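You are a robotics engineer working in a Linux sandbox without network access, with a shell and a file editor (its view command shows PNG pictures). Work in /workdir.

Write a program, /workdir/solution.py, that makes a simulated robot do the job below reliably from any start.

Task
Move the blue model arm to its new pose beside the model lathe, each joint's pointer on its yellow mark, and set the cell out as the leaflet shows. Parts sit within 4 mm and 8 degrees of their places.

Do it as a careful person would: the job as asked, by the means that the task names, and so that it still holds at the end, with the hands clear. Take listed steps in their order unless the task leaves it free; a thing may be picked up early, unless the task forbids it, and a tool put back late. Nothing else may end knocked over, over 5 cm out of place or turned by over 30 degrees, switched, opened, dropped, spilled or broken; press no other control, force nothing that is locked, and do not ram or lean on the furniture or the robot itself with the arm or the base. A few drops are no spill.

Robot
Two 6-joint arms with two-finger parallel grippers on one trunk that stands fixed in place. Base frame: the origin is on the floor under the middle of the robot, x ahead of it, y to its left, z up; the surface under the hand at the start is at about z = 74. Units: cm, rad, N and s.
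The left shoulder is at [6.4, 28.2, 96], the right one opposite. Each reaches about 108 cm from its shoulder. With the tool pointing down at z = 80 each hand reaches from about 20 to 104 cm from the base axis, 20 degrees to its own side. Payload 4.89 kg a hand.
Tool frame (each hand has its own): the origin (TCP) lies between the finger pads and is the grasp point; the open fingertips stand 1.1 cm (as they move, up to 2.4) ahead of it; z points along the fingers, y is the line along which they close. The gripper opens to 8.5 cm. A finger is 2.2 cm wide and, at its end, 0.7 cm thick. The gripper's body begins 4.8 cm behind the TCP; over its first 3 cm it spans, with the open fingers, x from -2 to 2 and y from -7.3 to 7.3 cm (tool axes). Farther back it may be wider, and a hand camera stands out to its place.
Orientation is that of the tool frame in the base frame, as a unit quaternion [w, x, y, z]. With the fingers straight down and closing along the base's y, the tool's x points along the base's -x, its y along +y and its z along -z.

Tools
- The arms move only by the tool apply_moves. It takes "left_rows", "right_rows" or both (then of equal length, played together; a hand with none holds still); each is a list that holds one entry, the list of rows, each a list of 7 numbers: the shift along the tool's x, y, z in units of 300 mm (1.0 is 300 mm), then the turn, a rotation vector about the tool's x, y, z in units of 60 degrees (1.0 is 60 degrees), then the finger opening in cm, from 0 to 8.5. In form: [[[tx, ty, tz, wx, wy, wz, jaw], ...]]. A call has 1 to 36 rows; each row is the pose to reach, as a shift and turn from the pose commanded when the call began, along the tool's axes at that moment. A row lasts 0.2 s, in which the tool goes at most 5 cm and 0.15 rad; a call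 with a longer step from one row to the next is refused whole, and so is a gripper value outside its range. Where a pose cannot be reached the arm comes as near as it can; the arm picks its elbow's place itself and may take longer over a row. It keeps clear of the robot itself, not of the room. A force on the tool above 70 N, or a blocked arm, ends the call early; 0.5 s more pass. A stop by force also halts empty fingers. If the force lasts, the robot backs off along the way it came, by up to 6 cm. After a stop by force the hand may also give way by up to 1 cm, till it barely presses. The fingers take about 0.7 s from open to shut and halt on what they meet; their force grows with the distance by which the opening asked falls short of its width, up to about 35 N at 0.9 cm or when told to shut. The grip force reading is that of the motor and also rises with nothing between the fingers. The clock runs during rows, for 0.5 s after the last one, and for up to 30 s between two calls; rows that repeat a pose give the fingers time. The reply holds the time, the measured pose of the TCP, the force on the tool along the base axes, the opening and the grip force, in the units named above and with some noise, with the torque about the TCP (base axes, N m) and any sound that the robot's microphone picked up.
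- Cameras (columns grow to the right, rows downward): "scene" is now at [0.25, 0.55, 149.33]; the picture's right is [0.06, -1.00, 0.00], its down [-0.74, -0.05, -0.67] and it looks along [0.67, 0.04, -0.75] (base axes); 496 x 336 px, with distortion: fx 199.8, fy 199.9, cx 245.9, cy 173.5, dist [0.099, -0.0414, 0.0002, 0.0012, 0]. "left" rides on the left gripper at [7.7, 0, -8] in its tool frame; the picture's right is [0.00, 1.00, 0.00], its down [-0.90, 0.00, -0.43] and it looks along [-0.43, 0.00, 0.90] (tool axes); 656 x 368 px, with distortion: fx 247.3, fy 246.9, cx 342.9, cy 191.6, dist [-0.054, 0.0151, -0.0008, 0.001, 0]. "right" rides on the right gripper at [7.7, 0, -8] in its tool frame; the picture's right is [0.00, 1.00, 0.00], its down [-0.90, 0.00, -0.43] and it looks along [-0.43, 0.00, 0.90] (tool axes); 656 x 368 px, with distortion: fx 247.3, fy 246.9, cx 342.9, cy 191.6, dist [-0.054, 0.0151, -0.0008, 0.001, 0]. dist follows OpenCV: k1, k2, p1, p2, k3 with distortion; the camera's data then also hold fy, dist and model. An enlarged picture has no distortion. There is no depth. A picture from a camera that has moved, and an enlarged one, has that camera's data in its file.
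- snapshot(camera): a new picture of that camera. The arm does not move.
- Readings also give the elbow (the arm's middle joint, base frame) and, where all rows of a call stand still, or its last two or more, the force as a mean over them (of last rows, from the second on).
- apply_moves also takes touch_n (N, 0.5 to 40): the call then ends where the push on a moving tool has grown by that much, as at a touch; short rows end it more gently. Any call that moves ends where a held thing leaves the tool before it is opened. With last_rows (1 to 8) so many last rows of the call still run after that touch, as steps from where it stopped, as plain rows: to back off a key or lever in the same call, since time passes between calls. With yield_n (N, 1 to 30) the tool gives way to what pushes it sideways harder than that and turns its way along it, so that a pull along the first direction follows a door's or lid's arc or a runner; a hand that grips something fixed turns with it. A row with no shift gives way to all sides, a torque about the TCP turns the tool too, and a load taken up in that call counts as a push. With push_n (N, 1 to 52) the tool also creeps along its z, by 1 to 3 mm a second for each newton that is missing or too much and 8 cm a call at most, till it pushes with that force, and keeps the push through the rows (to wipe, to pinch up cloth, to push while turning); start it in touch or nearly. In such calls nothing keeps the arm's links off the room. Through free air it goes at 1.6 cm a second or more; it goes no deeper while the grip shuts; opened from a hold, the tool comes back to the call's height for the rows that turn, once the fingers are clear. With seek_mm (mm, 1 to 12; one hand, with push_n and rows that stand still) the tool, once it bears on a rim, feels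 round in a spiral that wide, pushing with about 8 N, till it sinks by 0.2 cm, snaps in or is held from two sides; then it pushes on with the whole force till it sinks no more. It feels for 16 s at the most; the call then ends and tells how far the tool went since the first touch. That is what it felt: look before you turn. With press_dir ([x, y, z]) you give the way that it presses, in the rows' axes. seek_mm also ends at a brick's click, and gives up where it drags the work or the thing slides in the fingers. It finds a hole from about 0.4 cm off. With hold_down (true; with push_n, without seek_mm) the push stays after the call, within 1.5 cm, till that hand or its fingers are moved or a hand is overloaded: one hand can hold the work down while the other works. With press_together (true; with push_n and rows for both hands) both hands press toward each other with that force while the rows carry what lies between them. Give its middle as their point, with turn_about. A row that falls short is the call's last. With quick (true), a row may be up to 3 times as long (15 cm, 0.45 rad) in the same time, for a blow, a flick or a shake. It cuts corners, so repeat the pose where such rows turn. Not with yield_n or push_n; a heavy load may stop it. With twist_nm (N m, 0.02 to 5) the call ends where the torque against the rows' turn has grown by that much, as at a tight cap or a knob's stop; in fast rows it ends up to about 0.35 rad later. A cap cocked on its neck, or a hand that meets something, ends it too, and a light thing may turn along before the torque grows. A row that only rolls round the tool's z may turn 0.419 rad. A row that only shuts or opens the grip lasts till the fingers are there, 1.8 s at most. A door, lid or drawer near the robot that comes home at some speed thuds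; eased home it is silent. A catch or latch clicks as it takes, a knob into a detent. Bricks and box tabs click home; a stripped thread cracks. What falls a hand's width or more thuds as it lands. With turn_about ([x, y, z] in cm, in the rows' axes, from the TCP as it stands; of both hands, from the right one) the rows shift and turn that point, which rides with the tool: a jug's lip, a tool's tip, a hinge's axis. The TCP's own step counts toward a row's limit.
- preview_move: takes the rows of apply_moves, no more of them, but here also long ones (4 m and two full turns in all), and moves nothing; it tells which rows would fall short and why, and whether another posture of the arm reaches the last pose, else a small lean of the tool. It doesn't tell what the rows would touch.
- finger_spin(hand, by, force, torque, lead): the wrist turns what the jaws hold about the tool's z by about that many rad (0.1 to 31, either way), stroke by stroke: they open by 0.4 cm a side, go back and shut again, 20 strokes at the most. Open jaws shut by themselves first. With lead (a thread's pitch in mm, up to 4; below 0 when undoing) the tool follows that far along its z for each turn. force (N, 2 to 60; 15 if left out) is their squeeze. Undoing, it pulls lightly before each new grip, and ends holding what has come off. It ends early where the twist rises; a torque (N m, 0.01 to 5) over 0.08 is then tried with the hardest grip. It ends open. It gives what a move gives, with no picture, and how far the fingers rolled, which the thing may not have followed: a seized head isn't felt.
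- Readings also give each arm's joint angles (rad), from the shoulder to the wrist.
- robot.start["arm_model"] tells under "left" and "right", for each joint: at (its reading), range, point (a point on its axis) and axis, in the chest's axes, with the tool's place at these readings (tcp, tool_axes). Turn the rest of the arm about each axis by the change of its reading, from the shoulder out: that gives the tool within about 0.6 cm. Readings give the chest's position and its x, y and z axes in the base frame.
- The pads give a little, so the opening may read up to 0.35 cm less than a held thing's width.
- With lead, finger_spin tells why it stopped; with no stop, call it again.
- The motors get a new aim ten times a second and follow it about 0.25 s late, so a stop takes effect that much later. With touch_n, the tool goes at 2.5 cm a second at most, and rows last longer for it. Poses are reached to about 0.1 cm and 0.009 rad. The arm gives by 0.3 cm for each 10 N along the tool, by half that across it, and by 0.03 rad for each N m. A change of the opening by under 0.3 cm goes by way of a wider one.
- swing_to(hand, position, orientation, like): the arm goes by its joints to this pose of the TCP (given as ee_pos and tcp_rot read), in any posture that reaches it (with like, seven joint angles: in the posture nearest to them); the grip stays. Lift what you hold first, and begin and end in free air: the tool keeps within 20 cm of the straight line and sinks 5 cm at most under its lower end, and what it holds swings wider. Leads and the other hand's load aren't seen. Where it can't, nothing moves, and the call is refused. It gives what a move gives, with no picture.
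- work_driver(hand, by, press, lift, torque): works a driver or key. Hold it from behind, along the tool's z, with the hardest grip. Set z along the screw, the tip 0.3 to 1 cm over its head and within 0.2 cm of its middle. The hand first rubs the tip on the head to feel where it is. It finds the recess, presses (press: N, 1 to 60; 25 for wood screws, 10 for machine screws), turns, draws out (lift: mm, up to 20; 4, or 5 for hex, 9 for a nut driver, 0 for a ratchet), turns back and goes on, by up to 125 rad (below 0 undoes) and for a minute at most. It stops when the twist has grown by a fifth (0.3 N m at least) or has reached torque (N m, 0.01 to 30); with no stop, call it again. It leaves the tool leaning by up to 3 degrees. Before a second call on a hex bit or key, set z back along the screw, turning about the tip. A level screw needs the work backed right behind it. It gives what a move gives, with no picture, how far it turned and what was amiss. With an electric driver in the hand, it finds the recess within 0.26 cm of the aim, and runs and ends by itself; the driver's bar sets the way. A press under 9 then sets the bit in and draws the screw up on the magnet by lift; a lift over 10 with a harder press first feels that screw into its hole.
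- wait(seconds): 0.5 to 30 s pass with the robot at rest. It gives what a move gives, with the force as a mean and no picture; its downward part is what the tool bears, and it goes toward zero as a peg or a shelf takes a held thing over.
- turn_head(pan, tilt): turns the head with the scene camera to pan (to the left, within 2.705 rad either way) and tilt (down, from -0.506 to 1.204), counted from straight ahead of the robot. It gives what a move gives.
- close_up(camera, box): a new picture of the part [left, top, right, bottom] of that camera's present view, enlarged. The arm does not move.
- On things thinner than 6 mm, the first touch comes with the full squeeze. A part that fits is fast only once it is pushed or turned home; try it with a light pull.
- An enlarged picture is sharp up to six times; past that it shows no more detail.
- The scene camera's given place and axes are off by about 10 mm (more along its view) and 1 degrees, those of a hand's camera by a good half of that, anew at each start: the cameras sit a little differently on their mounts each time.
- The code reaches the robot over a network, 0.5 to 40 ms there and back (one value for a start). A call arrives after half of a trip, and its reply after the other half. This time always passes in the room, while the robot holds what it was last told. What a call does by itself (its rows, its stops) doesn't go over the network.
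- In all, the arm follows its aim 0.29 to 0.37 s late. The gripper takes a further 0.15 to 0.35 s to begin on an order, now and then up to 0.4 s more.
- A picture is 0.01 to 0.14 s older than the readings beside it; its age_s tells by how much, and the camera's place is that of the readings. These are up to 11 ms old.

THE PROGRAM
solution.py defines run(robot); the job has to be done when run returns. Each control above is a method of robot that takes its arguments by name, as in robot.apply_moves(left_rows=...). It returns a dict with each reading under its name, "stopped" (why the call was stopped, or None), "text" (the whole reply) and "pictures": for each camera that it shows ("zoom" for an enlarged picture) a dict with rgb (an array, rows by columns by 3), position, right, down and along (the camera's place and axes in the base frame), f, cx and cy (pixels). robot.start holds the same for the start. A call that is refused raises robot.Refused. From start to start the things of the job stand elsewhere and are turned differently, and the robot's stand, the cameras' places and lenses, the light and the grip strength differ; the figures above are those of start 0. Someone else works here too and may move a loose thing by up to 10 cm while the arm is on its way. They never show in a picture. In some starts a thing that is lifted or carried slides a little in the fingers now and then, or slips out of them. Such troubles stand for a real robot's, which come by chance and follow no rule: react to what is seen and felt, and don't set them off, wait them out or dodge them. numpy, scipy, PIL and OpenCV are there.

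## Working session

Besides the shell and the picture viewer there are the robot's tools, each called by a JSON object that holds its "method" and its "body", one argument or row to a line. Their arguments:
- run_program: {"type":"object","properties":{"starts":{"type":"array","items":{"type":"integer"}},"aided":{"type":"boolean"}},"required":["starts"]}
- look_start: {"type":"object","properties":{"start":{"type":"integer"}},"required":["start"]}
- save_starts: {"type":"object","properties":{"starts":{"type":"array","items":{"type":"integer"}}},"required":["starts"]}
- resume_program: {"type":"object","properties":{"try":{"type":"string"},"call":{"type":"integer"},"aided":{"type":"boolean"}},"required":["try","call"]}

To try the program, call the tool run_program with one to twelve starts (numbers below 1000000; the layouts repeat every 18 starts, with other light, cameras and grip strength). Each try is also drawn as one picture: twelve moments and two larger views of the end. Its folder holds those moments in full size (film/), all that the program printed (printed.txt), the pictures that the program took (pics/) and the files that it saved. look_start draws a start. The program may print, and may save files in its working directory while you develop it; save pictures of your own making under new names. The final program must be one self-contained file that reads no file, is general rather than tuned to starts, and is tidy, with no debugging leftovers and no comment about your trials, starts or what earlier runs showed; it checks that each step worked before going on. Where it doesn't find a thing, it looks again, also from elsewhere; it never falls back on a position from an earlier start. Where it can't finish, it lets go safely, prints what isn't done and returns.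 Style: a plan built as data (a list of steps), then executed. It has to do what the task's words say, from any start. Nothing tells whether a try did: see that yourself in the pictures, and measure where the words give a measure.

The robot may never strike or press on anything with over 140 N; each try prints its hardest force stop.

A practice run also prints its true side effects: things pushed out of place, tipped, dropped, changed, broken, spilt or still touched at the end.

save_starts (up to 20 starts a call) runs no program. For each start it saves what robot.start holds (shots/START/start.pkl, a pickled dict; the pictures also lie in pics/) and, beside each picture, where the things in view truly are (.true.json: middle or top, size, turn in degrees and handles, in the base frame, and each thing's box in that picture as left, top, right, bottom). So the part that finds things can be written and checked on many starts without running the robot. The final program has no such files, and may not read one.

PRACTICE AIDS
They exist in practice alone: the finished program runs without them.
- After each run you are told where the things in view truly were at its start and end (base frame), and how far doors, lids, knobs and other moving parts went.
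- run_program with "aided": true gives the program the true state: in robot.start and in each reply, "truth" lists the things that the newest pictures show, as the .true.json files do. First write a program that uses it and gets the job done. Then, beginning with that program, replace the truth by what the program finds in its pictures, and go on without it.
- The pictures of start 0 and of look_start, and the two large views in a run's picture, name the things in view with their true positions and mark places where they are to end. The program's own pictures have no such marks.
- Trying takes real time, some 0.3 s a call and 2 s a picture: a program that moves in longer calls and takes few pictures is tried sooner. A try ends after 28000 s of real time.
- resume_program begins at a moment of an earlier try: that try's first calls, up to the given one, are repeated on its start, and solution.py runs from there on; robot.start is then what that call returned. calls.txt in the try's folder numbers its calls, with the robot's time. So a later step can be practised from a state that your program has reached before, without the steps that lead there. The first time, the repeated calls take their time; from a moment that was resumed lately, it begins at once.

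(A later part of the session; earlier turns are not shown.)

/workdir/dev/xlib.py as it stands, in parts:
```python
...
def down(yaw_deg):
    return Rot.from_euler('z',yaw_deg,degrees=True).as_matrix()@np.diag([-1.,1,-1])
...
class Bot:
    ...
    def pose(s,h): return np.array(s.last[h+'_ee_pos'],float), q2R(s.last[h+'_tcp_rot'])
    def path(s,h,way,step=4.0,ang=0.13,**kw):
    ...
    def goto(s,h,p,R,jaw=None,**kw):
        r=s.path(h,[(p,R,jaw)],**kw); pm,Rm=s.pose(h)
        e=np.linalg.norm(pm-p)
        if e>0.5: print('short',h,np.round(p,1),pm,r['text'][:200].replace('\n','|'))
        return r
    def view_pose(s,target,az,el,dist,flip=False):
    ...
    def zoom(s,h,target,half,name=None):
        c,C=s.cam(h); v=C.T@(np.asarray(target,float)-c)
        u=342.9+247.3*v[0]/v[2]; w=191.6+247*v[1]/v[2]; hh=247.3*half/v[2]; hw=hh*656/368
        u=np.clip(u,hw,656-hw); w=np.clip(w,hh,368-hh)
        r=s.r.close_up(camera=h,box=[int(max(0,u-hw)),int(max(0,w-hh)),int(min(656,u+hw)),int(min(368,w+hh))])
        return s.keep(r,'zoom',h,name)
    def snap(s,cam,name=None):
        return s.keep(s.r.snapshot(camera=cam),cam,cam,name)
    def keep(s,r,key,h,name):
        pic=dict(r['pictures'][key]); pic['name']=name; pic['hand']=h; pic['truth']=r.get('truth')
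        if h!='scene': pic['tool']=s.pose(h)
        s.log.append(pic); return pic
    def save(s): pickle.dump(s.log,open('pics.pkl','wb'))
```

{"method": "run_program", "body": {
  "starts": [0],
  "aided": true
}}

```text
start 0: the program ran to its end; ended at 9 s after 10 calls; force stops 0; side effects: none; picture: runs/003_start0/film.png
truly, at the start (base frame, cm): model plinth middle [51.5, -25.1, 75.6], turned 116.0 degrees; model station middle [55.7, -38.9, 77.9], turned -74.0 degrees; model drilling machine middle [65.9, -25.5, 82.2], turned 112.0 degrees; model magazine middle [81.8, 33.2, 77.5], turned 146.0 degrees; model fence middle [59.6, 35.9, 79.0], turned -88.0 degrees; model fence middle [66.1, 45.2, 79.0], turned -111.0 degrees; blue model arm middle [58.7, 17.3, 76.3], turned -83.0 degrees; model forearm middle [58.6, 18.5, 87.9], turned to 60.0 degrees (shut -75.0, open 60.0); model upper arm middle [58.3, 20.6, 86.9], turned to -30.0 degrees (shut -60.0, open 75.0); model wrist middle [59.3, 12.8, 84.0], turned to 15.0 degrees (shut -90.0, open 90.0); model turret middle [58.7, 17.3, 80.3], turned to 0.0 degrees (shut -165.0, open 165.0)
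truly, at the end (base frame, cm): model plinth middle [51.5, -25.1, 75.6], turned 116.0 degrees; model station middle [55.7, -38.9, 77.9], turned -74.0 degrees; model drilling machine middle [65.9, -25.5, 82.2], turned 112.0 degrees; model magazine middle [81.8, 33.2, 77.5], turned 146.0 degrees; model fence middle [59.6, 35.9, 79.0], turned -88.0 degrees; model fence middle [66.1, 45.2, 79.0], turned -111.0 degrees; blue model arm middle [58.7, 17.3, 76.3], turned -83.0 degrees; model forearm middle [58.6, 18.5, 87.9], turned to 60.0 degrees (shut -75.0, open 60.0); model upper arm middle [58.3, 20.6, 86.9], turned to -30.0 degrees (shut -60.0, open 75.0); model wrist middle [59.3, 12.8, 84.0], turned to 15.0 degrees (shut -90.0, open 90.0); model turret middle [58.7, 17.3, 80.3], turned to 0.0 degrees (shut -165.0, open 165.0); model leaflet middle [95.9, 5.0, 98.3], turned -90.0 degrees
truly, parts that move: model forearm turns from -75 (shut) to 60 (open) degrees: 60 at the start, 60 to 60 on the way, 60 at the end; model upper arm turns from -60 (shut) to 75 (open) degrees: -30 at the start, -30 to -30 on the way, -30 at the end; model wrist turns from -90 (shut) to 90 (open) degrees: 15 at the start, 15 to 15 on the way, 15 at the end; model turret turns from -165 (shut) to 165 (open) degrees: 0 at the start, 0 to 0 on the way, 0 at the end
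bow: [21.45, -26.43, 132.44]
chest position: [0.01, 0.01, 95.98]
chest axes: [[1.0, 0.0, 0.0], [0.0, 1.0, 0.0], [0.0, 0.0, 1.0]]
head pan, tilt: [0.061, 0.841]
{'position': array([ 56.71,   8.  , 118.99]), 'right': array([ 8.0e-04, -1.0e+00, -2.3e-03]), 'down': array([-0.4989,  0.0016, -0.8667]), 'along': array([ 0.8667,  0.0019, -0.4989]), 'f': 247.3, 'cx': 342.9, 'cy': 191.6, 'fy': 246.9, 'dist': array([-0.054 ,  0.0151, -0.0008,  0.001 ,  0.    ]), 'model': 'radial', 'age_s': 0.036, 'name': 'leaf', 'hand': 'right', 'tool': (array([ 63.99,   7.99, 110.76]), array([[ 0.0777317 ,  0.00135827,  0.99697339],
       [-0.00135827, -0.999998  ,  0.0014683 ],
       [ 0.99697339, -0.0014683 , -0.0777297 ]]))}
[{'name': 'model plinth', 'centre': [51.5, -25.1, 75.6], 'size': [5.6, 5.6, 3.3], 'yaw': 116.0, 'tilt': 0, 'foot_top_z': [74.0, 77.3]}, {'name': 'model station', 'centre': [55.7, -38.9, 77.9], 'size': [5.0, 6.6, 7.8], 'yaw': -74.0, 'tilt': 0, 'foot_top_z': [74.0, 81.8]}, {'name': 'model drilling machine', 'centre': [65.9, -25.5, 82.2], 'size': [5.4, 10.0, 16.5], 'yaw': 112.0, 'tilt': 0, 'foot_top_z': [74.0, 90.5]}, {'name': 'model magazine', 'centre': [81.8, 33.2, 77.5], 'size': [4.0, 4.0, 7.0], 'yaw': 146.0, 'tilt': 0, 'foot_top_z': [74.0, 81.0]}, {'name': 'model fence', 'centre': [59.6, 35.9, 79.0], 'size': [2.2, 10.0, 10.0], 'yaw': -88.0, 'tilt': 0, 'foot_top_z': [74.0, 84.0]}, {'name': 'model fence', 'centre': [66.1, 45.2, 79.0], 'size': [2.2, 10.0, 10.0], 'yaw': -111.0, 'tilt': 0, 'foot_top_z': [74.0, 84.0]}, {'name': 'blue model arm', 'centre': [58.7, 17.3, 76.3], 'size': [5.6, 5.6, 2.2], 'yaw': -83.0, 'tilt': 0, 'foot_top_z': [75.2, 77.4]}, {'name': 'model forearm', 'centre': [58.6, 18.5, 87.9], 'moves': 'turns', 'axis': [0.99, 0.13, 0.0], 'pivot': [58.0, 22.5, 90.3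], 'now': 60.0, 'shut_open': [-75.0, 60.0]}, {'name': 'model upper arm', 'centre': [58.3, 20.6, 86.9], 'moves': 'turns', 'axis': [0.99, 0.13, 0.0], 'pivot': [58.7, 17.3, 81.2], 'now': -30.0, 'shut_open': [-60.0, 75.0]}, {'name': 'model wrist', 'centre': [59.3, 12.8, 84.0], 'moves': 'turns', 'axis': [0.99, 0.13, 0.0], 'pivot': [59.1, 14.4, 85.5], 'now': 15.0, 'shut_open': [-90.0, 90.0]}, {'name': 'model turret', 'centre': [58.7, 17.3, 80.3], 'moves': 'turns', 'axis': [0.0, 0.0, 1.0], 'pivot': [58.7, 17.3, 77.4], 'now': 0.0, 'shut_open': [-165.0, 165.0]}, {'name': 'model leaflet', 'centre': [95.9, 5.0, 98.3], 'size': [42.0, 19.3, 26.5], 'yaw': -90.0, 'tilt': 0, 'foot_top_z': [85.0, 111.5]}]
```

```bash
cd /workdir; head -c 500 runs/003_start0/printed.txt; ls runs/003_start0 runs/003_start0/pics; cat > dev/mont.py <<'EOF'
import sys,pickle,numpy as np,cv2
# usage: mont.py run cols scale names...
run,cols,sc=sys.argv[1],int(sys.argv[2]),float(sys.argv[3]); names=sys.argv[4:]
import glob,fnmatch
pics=pickle.load(open(glob.glob(f'/workdir/runs/{run}*/pics.pkl')[0],'rb'))
ims=[]
for i,p in enumerate(pics):
    if names and not any(fnmatch.fnmatch(str(p['name']),n) or n==str(i) for n in names): continue
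    im=cv2.cvtColor(p['rgb'],cv2.COLOR_RGB2BGR)
    if p['down'][2]>0.05: im=im[::-1,::-1]
    c=np.zeros((372,660,3),np.uint8); im=im[:372,:660]; c[:im.shape[0],:im.shape[1]]=im
    c=cv2.resize(c,None,fx=sc,fy=sc,interpolation=cv2.INTER_AREA if sc<1 else cv2.INTER_CUBIC)
    cv2.putText(c,f'{i} {p["name"]}',(3,14),0,0.45,(0,255,0),1); ims.append(c)
while len(ims)%cols: ims.append(np.zeros_like(ims[0]))
cv2.imwrite('/tmp/m.png',np.vstack([np.hstack(ims[i:i+cols]) for i in range(0,len(ims),cols)]))
EOF
python3 dev/mont.py 003 3 0.8 'panel*'
```

```text
0.8373777866363525 [] clock: 1.9
left_ee_pos: [44.81, 39.88, 117.85]
left_tcp_rot: [0.002, 0.0, 1.0, -0.001]
left_force: [1.4, -0.4, -0.5]
left_moment: [0.01, -0.01, 0.0]
left_finger_gap: 8.53
left_grasp_force: 0.1
left_joint angles: [-0.3, -0.297, 0.0, 1.73, 1.435, 1.567, -0.3]
left_elbow: [-5.65, 37.44, 136.57]
right_ee_pos: [53.92, -15.34, 105.59]
right_tcp_rot: [0.0, 0.0, 1.0, 0.0]
right_force: [-0.1, 0.8, 1.2]
right_moment: [0.02, -0.03, 0.03]
right_finger_gap: 8.53
right_grasp_force: 0.0
rruns/003_start0:
calls.txt
film
film.png
pics
pics.pkl
printed.txt
solution.py

runs/003_start0/pics:
000_left.json
000_left.png
000_right.json
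000_right.png
000_scene.json
000_scene.png
005_right.json
005_right.png
006_zoom.json
006_zoom.png
007_zoom.json
007_zoom.png
008_zoom.json
008_zoom.png
009_zoom.json
009_zoom.png
010_zoom.json
010_zoom.png
011_zoom.json
011_zoom.png
```

View /tmp/m.png

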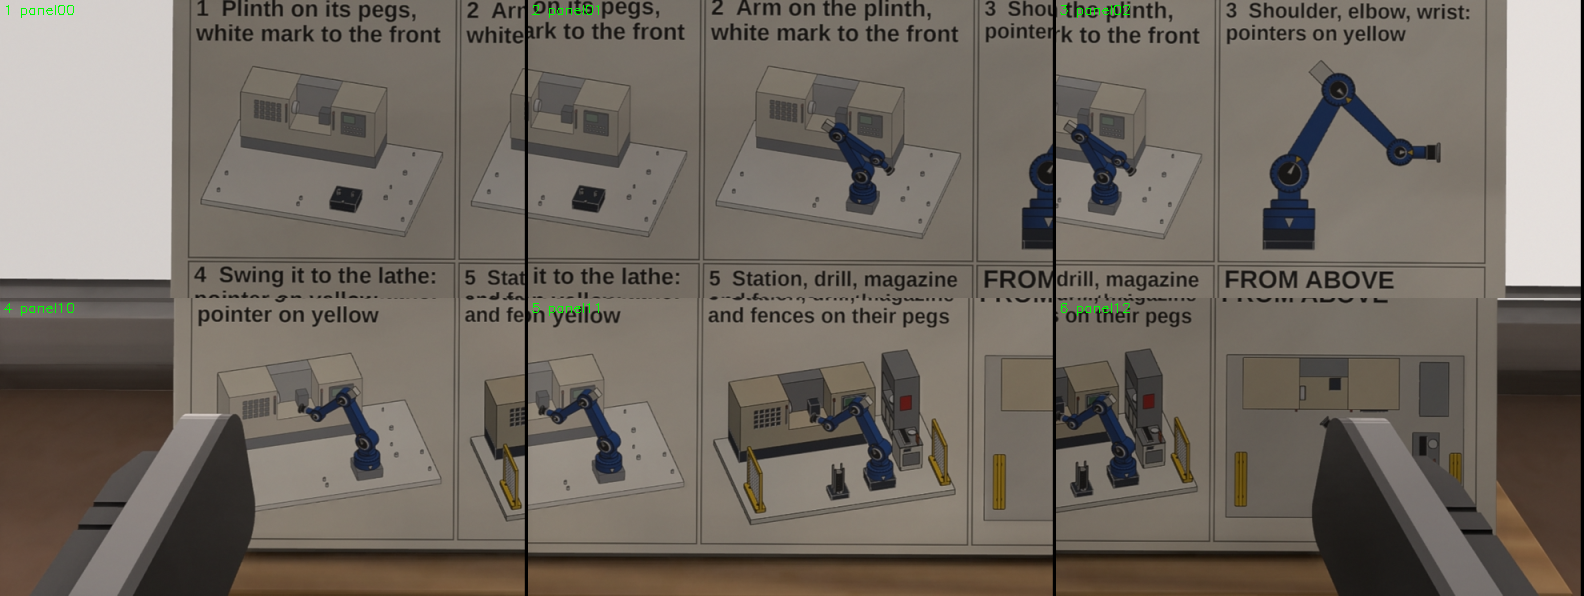

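```bash
cd /workdir; python3 - <<'EOF'
s=open('dev/xlib.py').read()
s=s.replace("r=s.path(h,[(p,R,jaw)],**kw); pm","r=s.path(h,[(p,R,jaw),(p,R,jaw),(p,R,jaw)],**kw); pm")
s+='''    def view(s,h,target,az,el,dist,half,name,full=False):
        p,R=s.view_pose(target,az,el,dist)
        p0,R0=s.pose(h)
        # turn by way of yaw, so that the wrist never winds up
        y0=np.degrees(np.arctan2(-R0[0,1],R0[1,1])); n=int(abs(az-y0)//80)
        way=[(p0+(p-p0)*i/(n+1)+[0,0,3],down(y0+(az-y0)*i/(n+1))) for i in range(1,n+1)]
        s.path(h,way+[(p,R)]*3)
        pm,Rm=s.pose(h)
        if np.linalg.norm(pm-p)>0.5: print('short',name,np.round(p,1),pm)
        if full: s.snap(h,name+'_full')
        return s.zoom(h,target,half,name)
'''
open('dev/xlib.py','w').write(s)
EOF
cat > dev/x1.py <<'EOF'
def run(robot):
    b=Bot(robot)
    b.goto('right',[45,-35,112],down(0))
    A=[58.5,18,84]
    b.view('left',A,7,25,30,10,'arm_front',True)
    b.zoom('left',[57,17.3,79],3.5,'arm_front_base'); b.zoom('left',[57,22.3,90.3],3.5,'arm_front_elbow'); b.zoom('left',[57.5,14,85.5],3.5,'arm_front_wrist')
    b.view('left',A,7,60,32,10,'arm_front60',True)
    b.zoom('left',[57,17.3,79],3.5,'arm_front60_base')
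    b.view('left',A,7,90,32,7,'arm_top',True)
    b.view('left',A,-83,35,35,10,'arm_rear',True)
    b.zoom('left',[58.7,17.3,78],3.8,'arm_rear_base')
    b.view('left',A,-150,50,35,10,'arm_back',True)
    b.zoom('left',[58.7,17.3,78],3.8,'arm_back_base')
    b.view('left',A,-60,64,35,10,'arm_x',True)
    b.view('left',A,97,45,35,10,'arm_nose',True)
    b.zoom('left',[58.7,17.3,78],3.8,'arm_nose_base')
    F=[59.6,35.9,79]
    b.view('left',F,92,40,35,7,'fence_side')
    b.view('left',F,2,40,32,7,'fence_end')
    b.view('left',F,2,90,32,6,'fence_top')
    b.view('left',F,-60,50,35,7,'fence_x')
    M=[81.8,33.2,77.5]
    b.view('left',M,-34,50,35,4.6,'mag_a')
    b.view('left',M,-34,90,32,4,'mag_top')
    b.view('left',M,-124,50,35,4.6,'mag_b')
    b.view('left',M,11,60,35,4.6,'mag_c')
    b.goto('left',[45,45,115],down(0))
    P=[51.5,-25.1,75.6];S=[55.7,-38.9,77.9];D=[65.9,-25.5,82.2]
    for az in (26,116,-64,-154):
        el=50 if abs(az)<120 else 62
        b.view('right',D,az,el,38,11,f'drill{az}',True)
        b.view('right',S,az-10,el,36,6,f'stat{az}')
        b.view('right',P,az,el,36,4.5,f'plinth{az}')
    b.view('right',P,0,90,32,4,'plinth_top')
    b.view('right',S,16,90,32,4.5,'stat_top')
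    b.view('right',D,22,90,32,6,'drill_top')
    for az,el in ((0,80),(90,64),(-90,64),(0,45)):
        b.view('right',[59,-3,75.2],az,el,36,16,f'board{az}_{el}',True)
        b.zoom('right',[55,-3,75.2],4,f'pegs{az}_{el}')
    b.save()
EOF
cat dev/xlib.py dev/x1.py > solution.py
```

```text
(no output)
```

{"method": "run_program", "body": {
  "starts": [0]
}}

```text
start 0: the program ran to its end; ended at 113 s after 96 calls; force stops 0; side effects: none; picture: runs/004_start0/film.png
truly, at the start (base frame, cm): model plinth middle [51.5, -25.1, 75.6], turned 116.0 degrees; model station middle [55.7, -38.9, 77.9], turned -74.0 degrees; model drilling machine middle [65.9, -25.5, 82.2], turned 112.0 degrees; model magazine middle [81.8, 33.2, 77.5], turned 146.0 degrees; model fence middle [59.6, 35.9, 79.0], turned -88.0 degrees; model fence middle [66.1, 45.2, 79.0], turned -111.0 degrees; blue model arm middle [58.7, 17.3, 76.3], turned -83.0 degrees; model forearm middle [58.6, 18.5, 87.9], turned to 60.0 degrees (shut -75.0, open 60.0); model upper arm middle [58.3, 20.6, 86.9], turned to -30.0 degrees (shut -60.0, open 75.0); model wrist middle [59.3, 12.8, 84.0], turned to 15.0 degrees (shut -90.0, open 90.0); model turret middle [58.7, 17.3, 80.3], turned to 0.0 degrees (shut -165.0, open 165.0)
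truly, at the end (base frame, cm): model plinth middle [51.5, -25.1, 75.6], turned 116.0 degrees; model station middle [55.7, -38.9, 77.9], turned -74.0 degrees; model drilling machine middle [65.9, -25.5, 82.2], turned 112.0 degrees; model magazine middle [81.8, 33.2, 77.5], turned 146.0 degrees; model fence middle [59.6, 35.9, 79.0], turned -88.0 degrees; model fence middle [66.1, 45.2, 79.0], turned -111.0 degrees; blue model arm middle [58.7, 17.3, 76.3], turned -83.0 degrees; model wrist middle [59.3, 12.8, 84.0], turned to 15.0 degrees (shut -90.0, open 90.0); model forearm middle [58.6, 18.5, 87.9], turned to 60.0 degrees (shut -75.0, open 60.0); model upper arm middle [58.3, 20.6, 86.9], turned to -30.0 degrees (shut -60.0, open 75.0); model turret middle [58.7, 17.3, 80.3], turned to 0.0 degrees (shut -165.0, open 165.0)
truly, parts that move: model forearm turns from -75 (shut) to 60 (open) degrees: 60 at the start, 60 to 60 on the way, 60 at the end; model upper arm turns from -60 (shut) to 75 (open) degrees: -30 at the start, -30 to -30 on the way, -30 at the end; model wrist turns from -90 (shut) to 90 (open) degrees: 15 at the start, 15 to 15 on the way, 15 at the end; model turret turns from -165 (shut) to 165 (open) degrees: 0 at the start, 0 to 0 on the way, 0 at the end
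short fence_side [60.2 19.4 97.4] [60.67 19.26 97.53]
short mag_top [84.7 31.2 99. ] [83.74 31.77 99.01]
short drill-64 [ 59.3 -12.  105.5] [ 59.78 -11.8  105.59]
short stat_top [ 59.1 -37.9  99.4] [ 58.63 -37.88  99.68]
short drill_top [ 69.1 -24.2 103.7] [ 69.06 -24.17 103.13]
short board0_80 [ 58.   -3.  100.9] [ 58.61  -3.07 101.19]
```

```bash
cd /workdir; python3 dev/mont.py 004 2 1 arm_front arm_front_base arm_front_elbow arm_front_wrist arm_front60 arm_top
```

```text
(no output)
```

View /tmp/m.png

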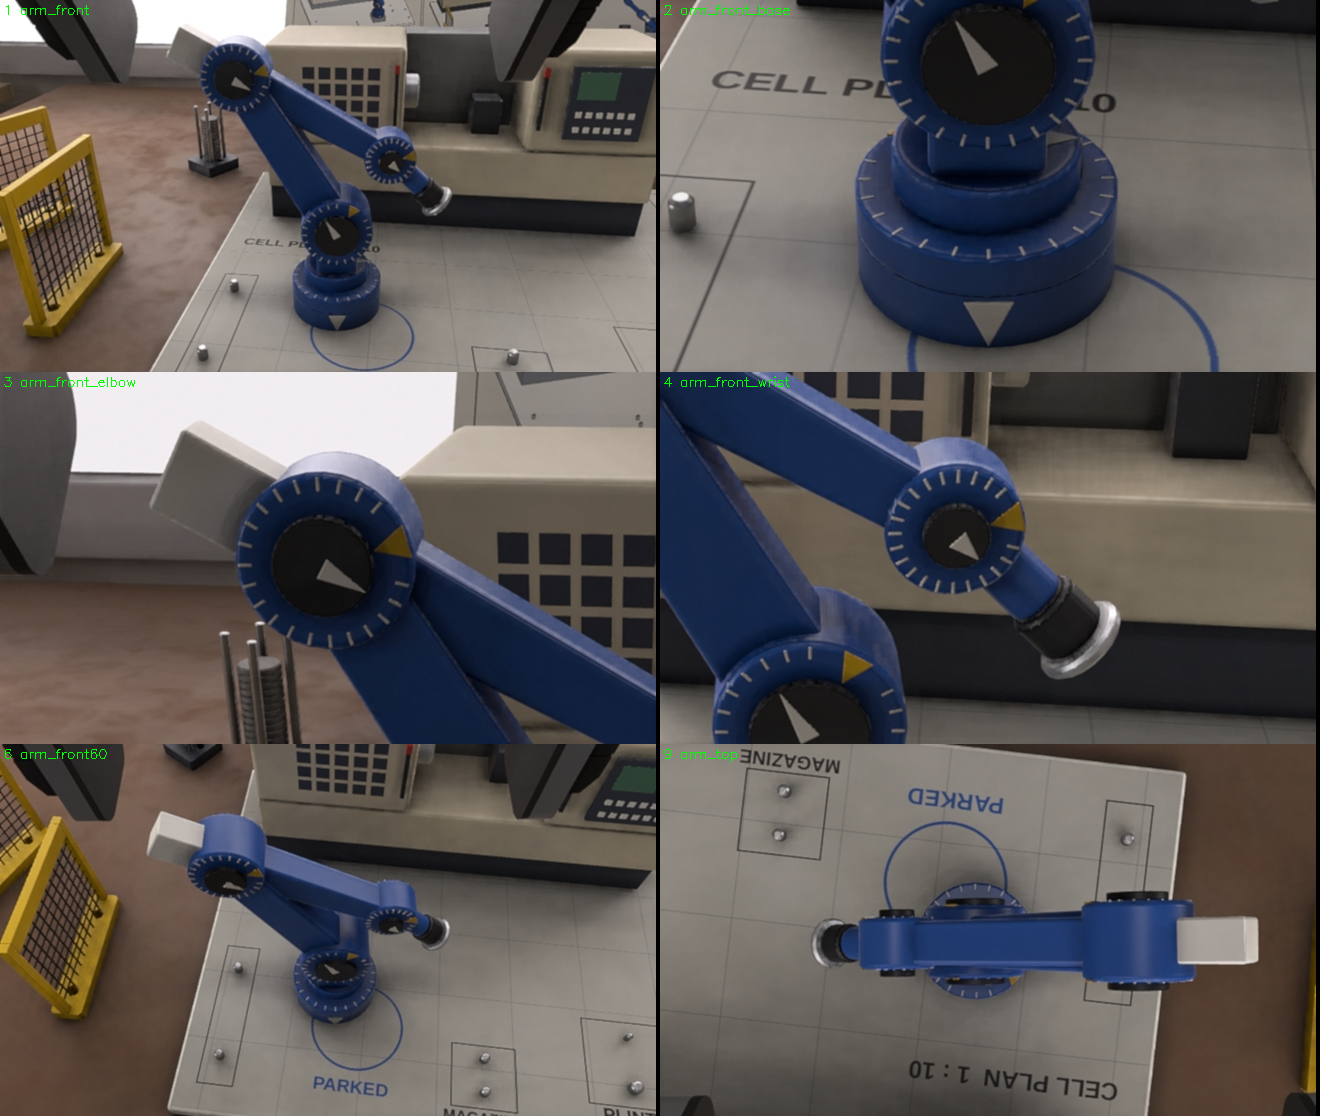

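```bash
cd /workdir; python3 dev/mont.py 004 3 0.75 arm_rear arm_rear_base arm_back arm_back_base arm_nose arm_nose_base 'fence*' mag_a mag_top mag_b mag_c; cp /tmp/m.png /tmp/m1.png;  python3 dev/mont.py 004 3 0.75 'drill26' 'drill116' drill-64 drill-154 'stat*' 'plinth*' drill_top
```

```text
(no output)
```

View /tmp/m1.png

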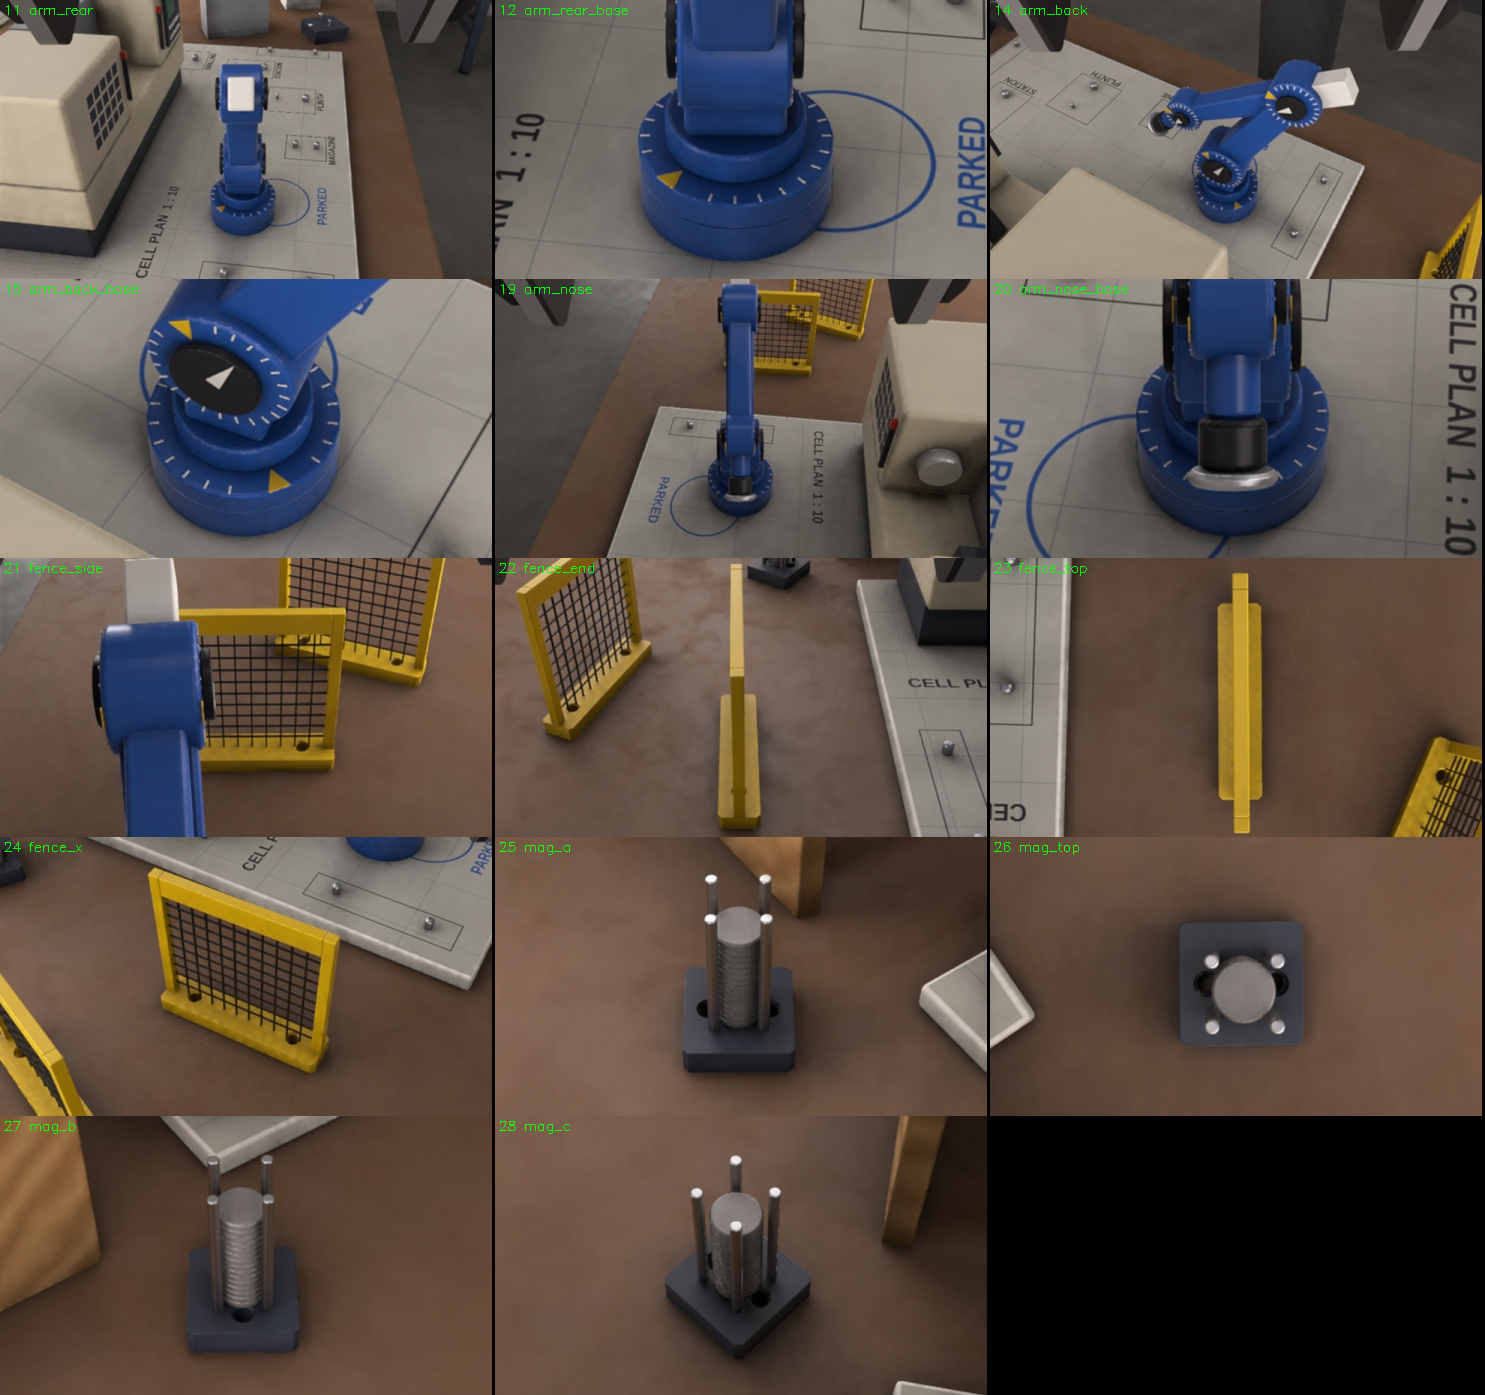

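View /tmp/m.png

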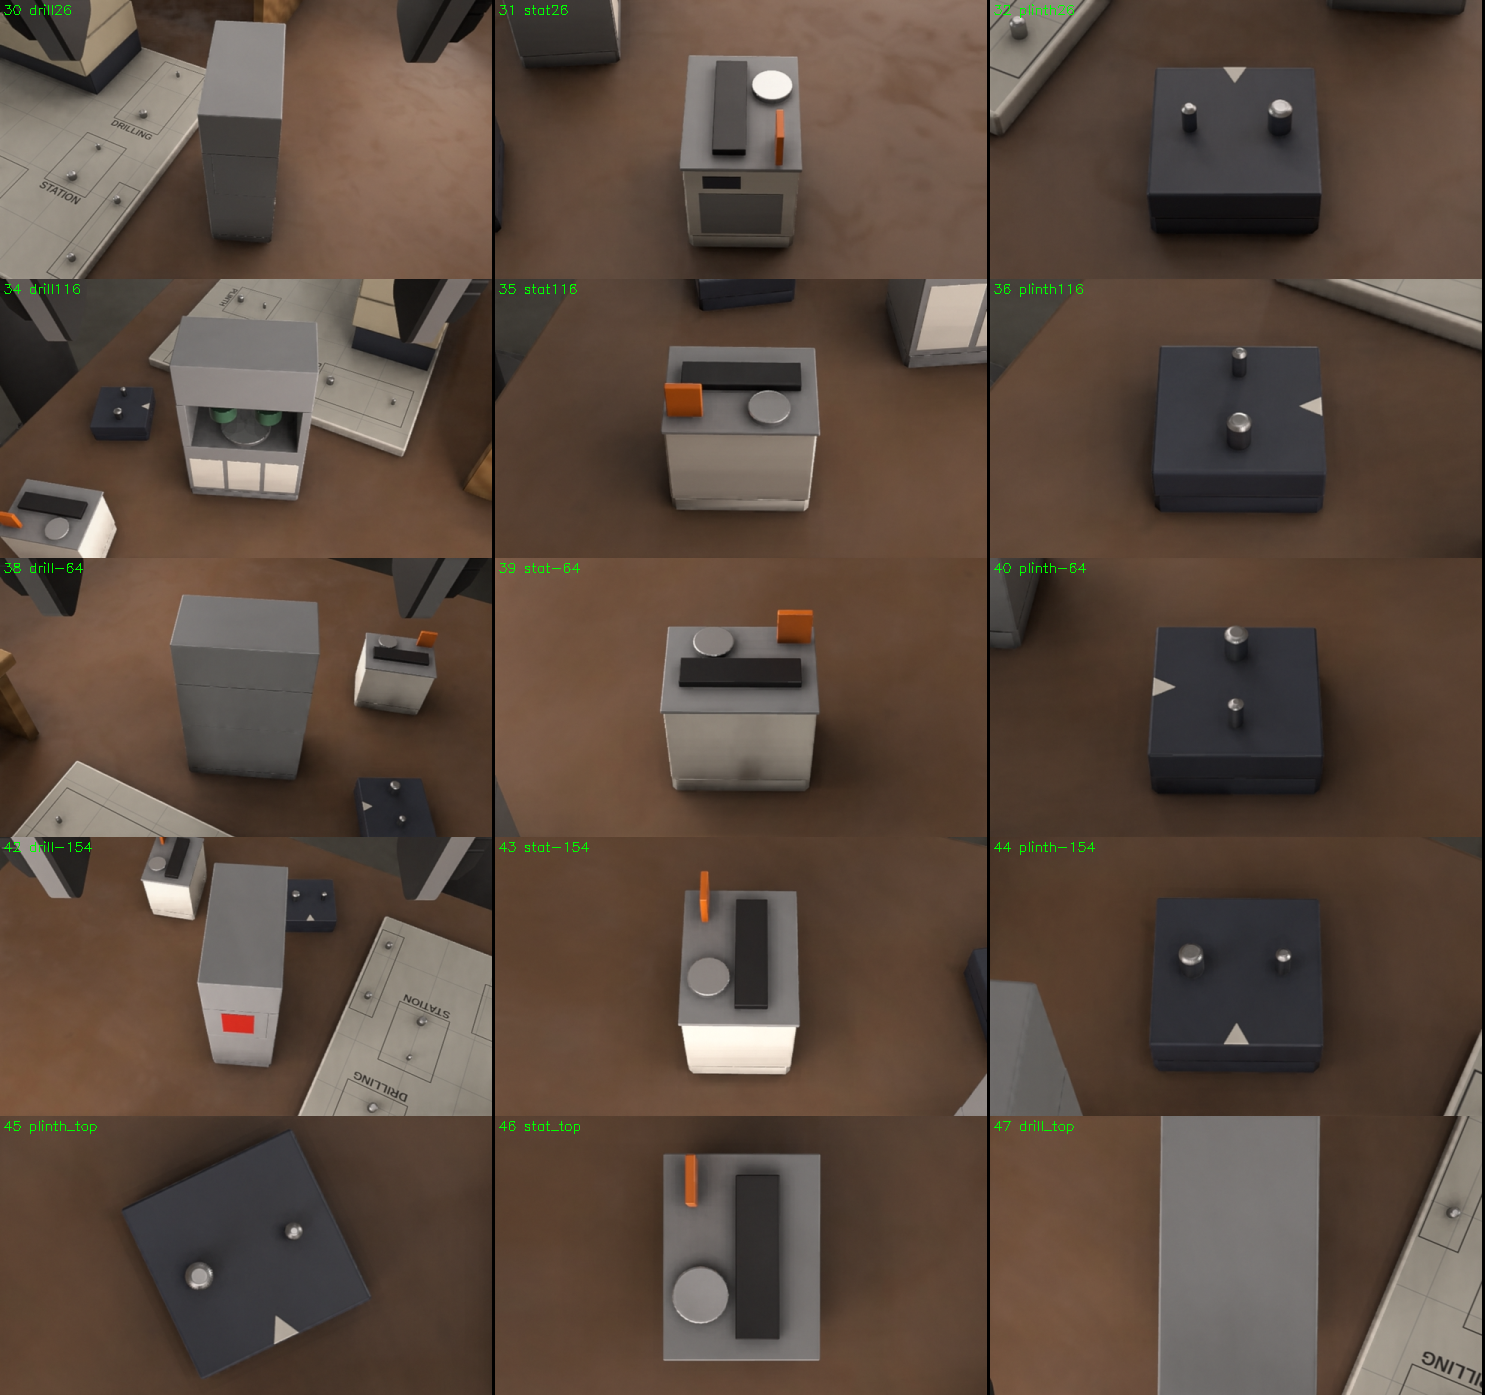

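```bash
cd /workdir; python3 dev/mont.py 004 2 1 board0_80 board90_64 pegs0_45 pegs90_64
```

```text
(no output)
```

View /tmp/m.png

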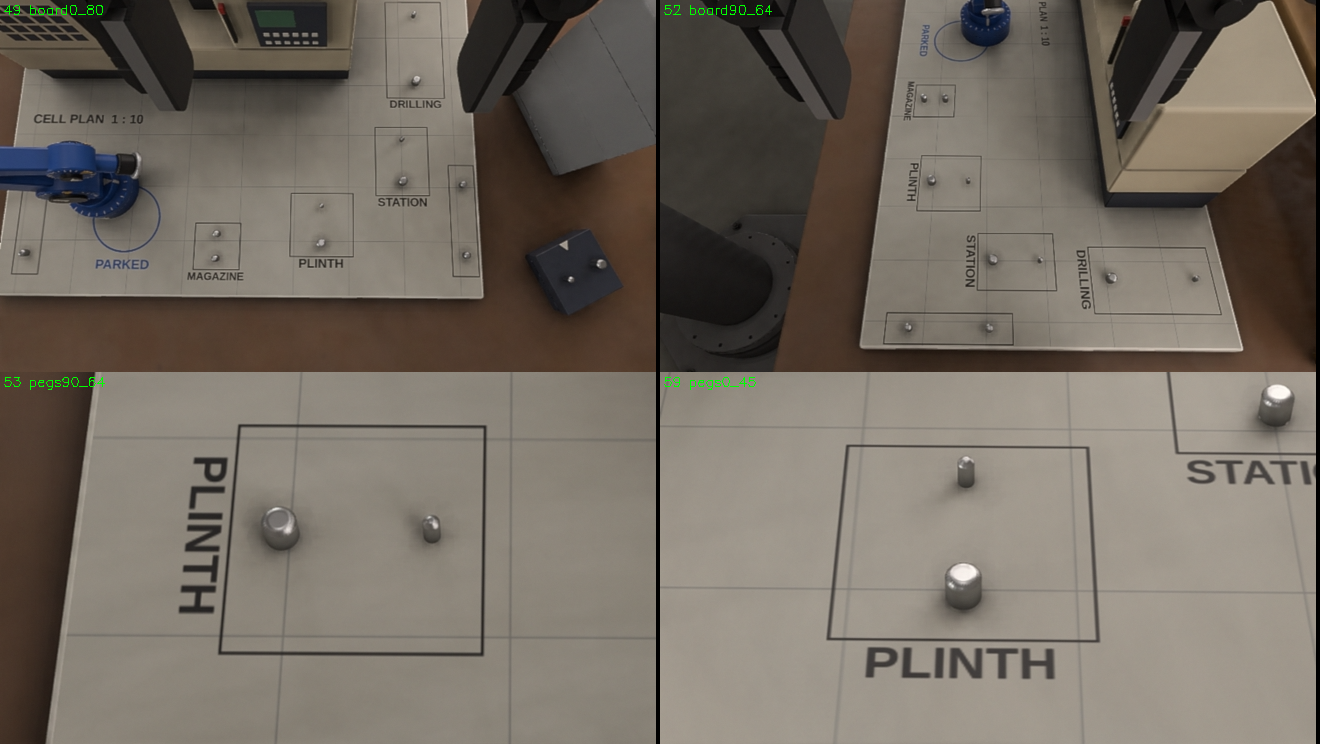

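```bash
cd /workdir; cat > dev/rect.py <<'EOF'
import pickle,numpy as np,cv2
def project(pic,P):
    C=np.array([pic['right'],pic['down'],pic['along']]); v=(P-pic['position'])@C.T
    x,y=v[...,0]/v[...,2],v[...,1]/v[...,2]
    if 'dist' in pic:
        k1,k2,p1,p2,k3=pic['dist']; r=x*x+y*y; g=1+k1*r+k2*r*r
        x,y=x*g+2*p1*x*y+p2*(r+2*x*x),y*g+p1*(r+2*y*y)+2*p2*x*y
    return np.stack([pic['f']*x+pic['cx'],pic.get('fy',pic['f'])*y+pic['cy']],-1)
def rect(pic,o,ex,ey,w,h,res):
    u,v=np.meshgrid((np.arange(int(w*res))+.5)/res,(np.arange(int(h*res))+.5)/res)
    P=np.array(o)+u[...,None]*np.array(ex)+v[...,None]*np.array(ey)
    m=project(pic,P).astype(np.float32)
    return cv2.remap(cv2.cvtColor(pic['rgb'],cv2.COLOR_RGB2BGR),m[...,0],m[...,1],cv2.INTER_CUBIC)
EOF
cat > /tmp/a.py <<'EOF'
import sys; sys.path.insert(0,'/workdir/dev')
from rect import *
ims=[];ls=[]
for s in range(18):
    d=pickle.load(open(f'shots/{s}/start.pkl','rb'))
    pic=d['pictures']['scene']
    im=rect(pic,[100,35,75.2],[0,-1,0],[-1,0,0],70,62,3)
    # board centre from brightness
    g=im.astype(float); m=((g.min(2)/(g.max(2)+1)>0.75)&(g.max(2)>80)).astype(np.uint8)
    m=cv2.morphologyEx(m,cv2.MORPH_OPEN,np.ones((5,5)))
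    n,l,st,_=cv2.connectedComponentsWithStats(m); k=1+np.argmax(st[1:,4]); x,y,w,h,_=st[k]
    xf=100-(y+h)/3; row=np.where(l[y+h-12]==k)[0]; yc=35-(row.min()+row.max())/6
    print(s,round(xf,1),round(yc,1),end=' | ')
    a=rect(d['pictures']['right'],[xf+36,yc+26,75.2],[0,-1,0],[-1,0,0],52,39,5.5)
    b=rect(d['pictures']['left'],[xf+36,yc+26,75.2],[0,-1,0],[-1,0,0],52,39,5.5)
    a[:,:130]=b[:,:130]; cv2.putText(a,str(s),(3,14),0,0.5,(0,255,0),1); ims.append(a)
    ls.append(rect(pic,[xf+54,yc-5,110],[0,-1,0],[-0.59,0,-0.8],18,17,8))
cv2.imwrite('/tmp/m.png',np.vstack([np.hstack(ims[i:i+6]) for i in range(0,18,6)]))
cv2.imwrite('/tmp/m1.png',np.vstack([np.hstack(ls[i:i+9]) for i in range(0,18,9)]))
EOF
python3 /tmp/a.py
```

```text
0 50.3 5.5 | 1 48.3 -4.2 | 2 60.7 -10.2 | 3 49.0 11.0 | 4 48.0 -1.0 | 5 59.7 -9.7 | 6 42.7 -3.3 | 7 53.7 -6.3 | 8 50.0 6.7 | 9 48.3 5.5 | 10 52.0 9.8 | 11 42.0 12.0 | 12 53.0 -3.8 | 13 45.3 7.3 | 14 63.0 1.7 | 15 46.7 5.7 | 16 48.7 0.8 | 17 54.3 7.7 | 
```

View /tmp/m.png

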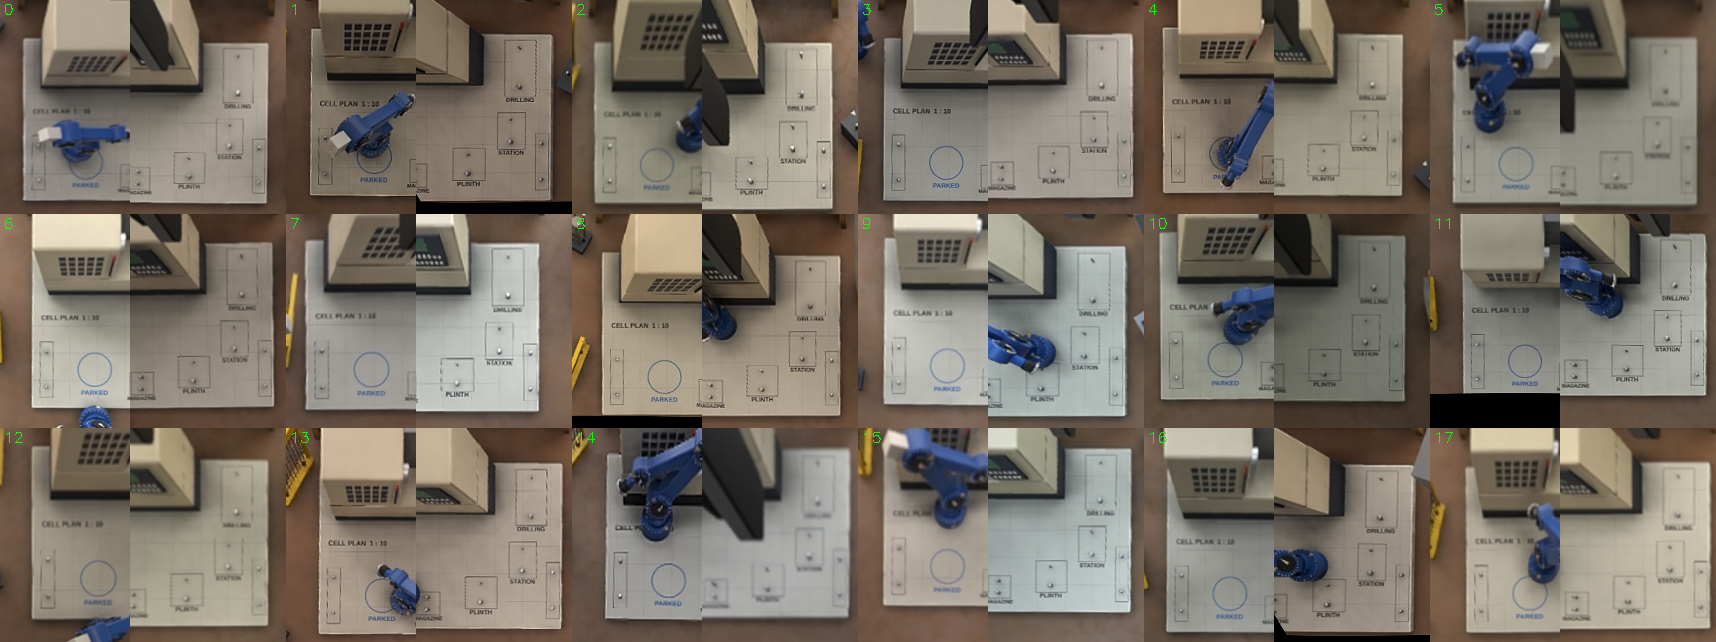

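View /tmp/m1.png

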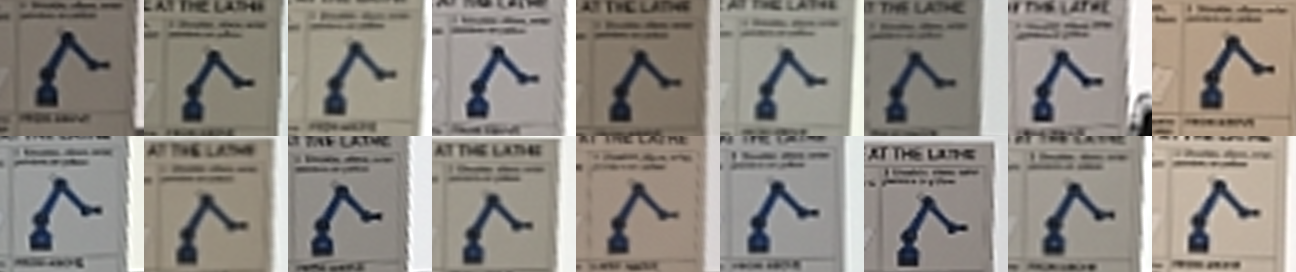

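```bash
cd /workdir
cat > /tmp/a.py <<'EOF'
import sys; sys.path.insert(0,'/workdir/dev')
from rect import *
pics=pickle.load(open('runs/004_start0/pics.pkl','rb'))
res=22
a=rect(pics[52],[83,29,75.2],[0,-1,0],[-1,0,0],48,36,res); b=rect(pics[49],[83,29,75.2],[0,-1,0],[-1,0,0],48,36,res)
a[res*19:,:res*25]=b[res*19:,:res*25]
for i in range(0,48,2):
    cv2.line(a,(i*res,0),(i*res,8),(0,255,0)); cv2.putText(a,str(i-24),(i*res-6,20),0,0.35,(0,255,0))
for i in range(0,36,2):
    cv2.line(a,(0,i*res),(8,i*res),(0,255,0)); cv2.putText(a,str(18-i),(10,i*res+4),0,0.35,(0,255,0))
cv2.imwrite('/tmp/m.png',a)
EOF
python3 /tmp/a.py
```

```text
(no output)
```

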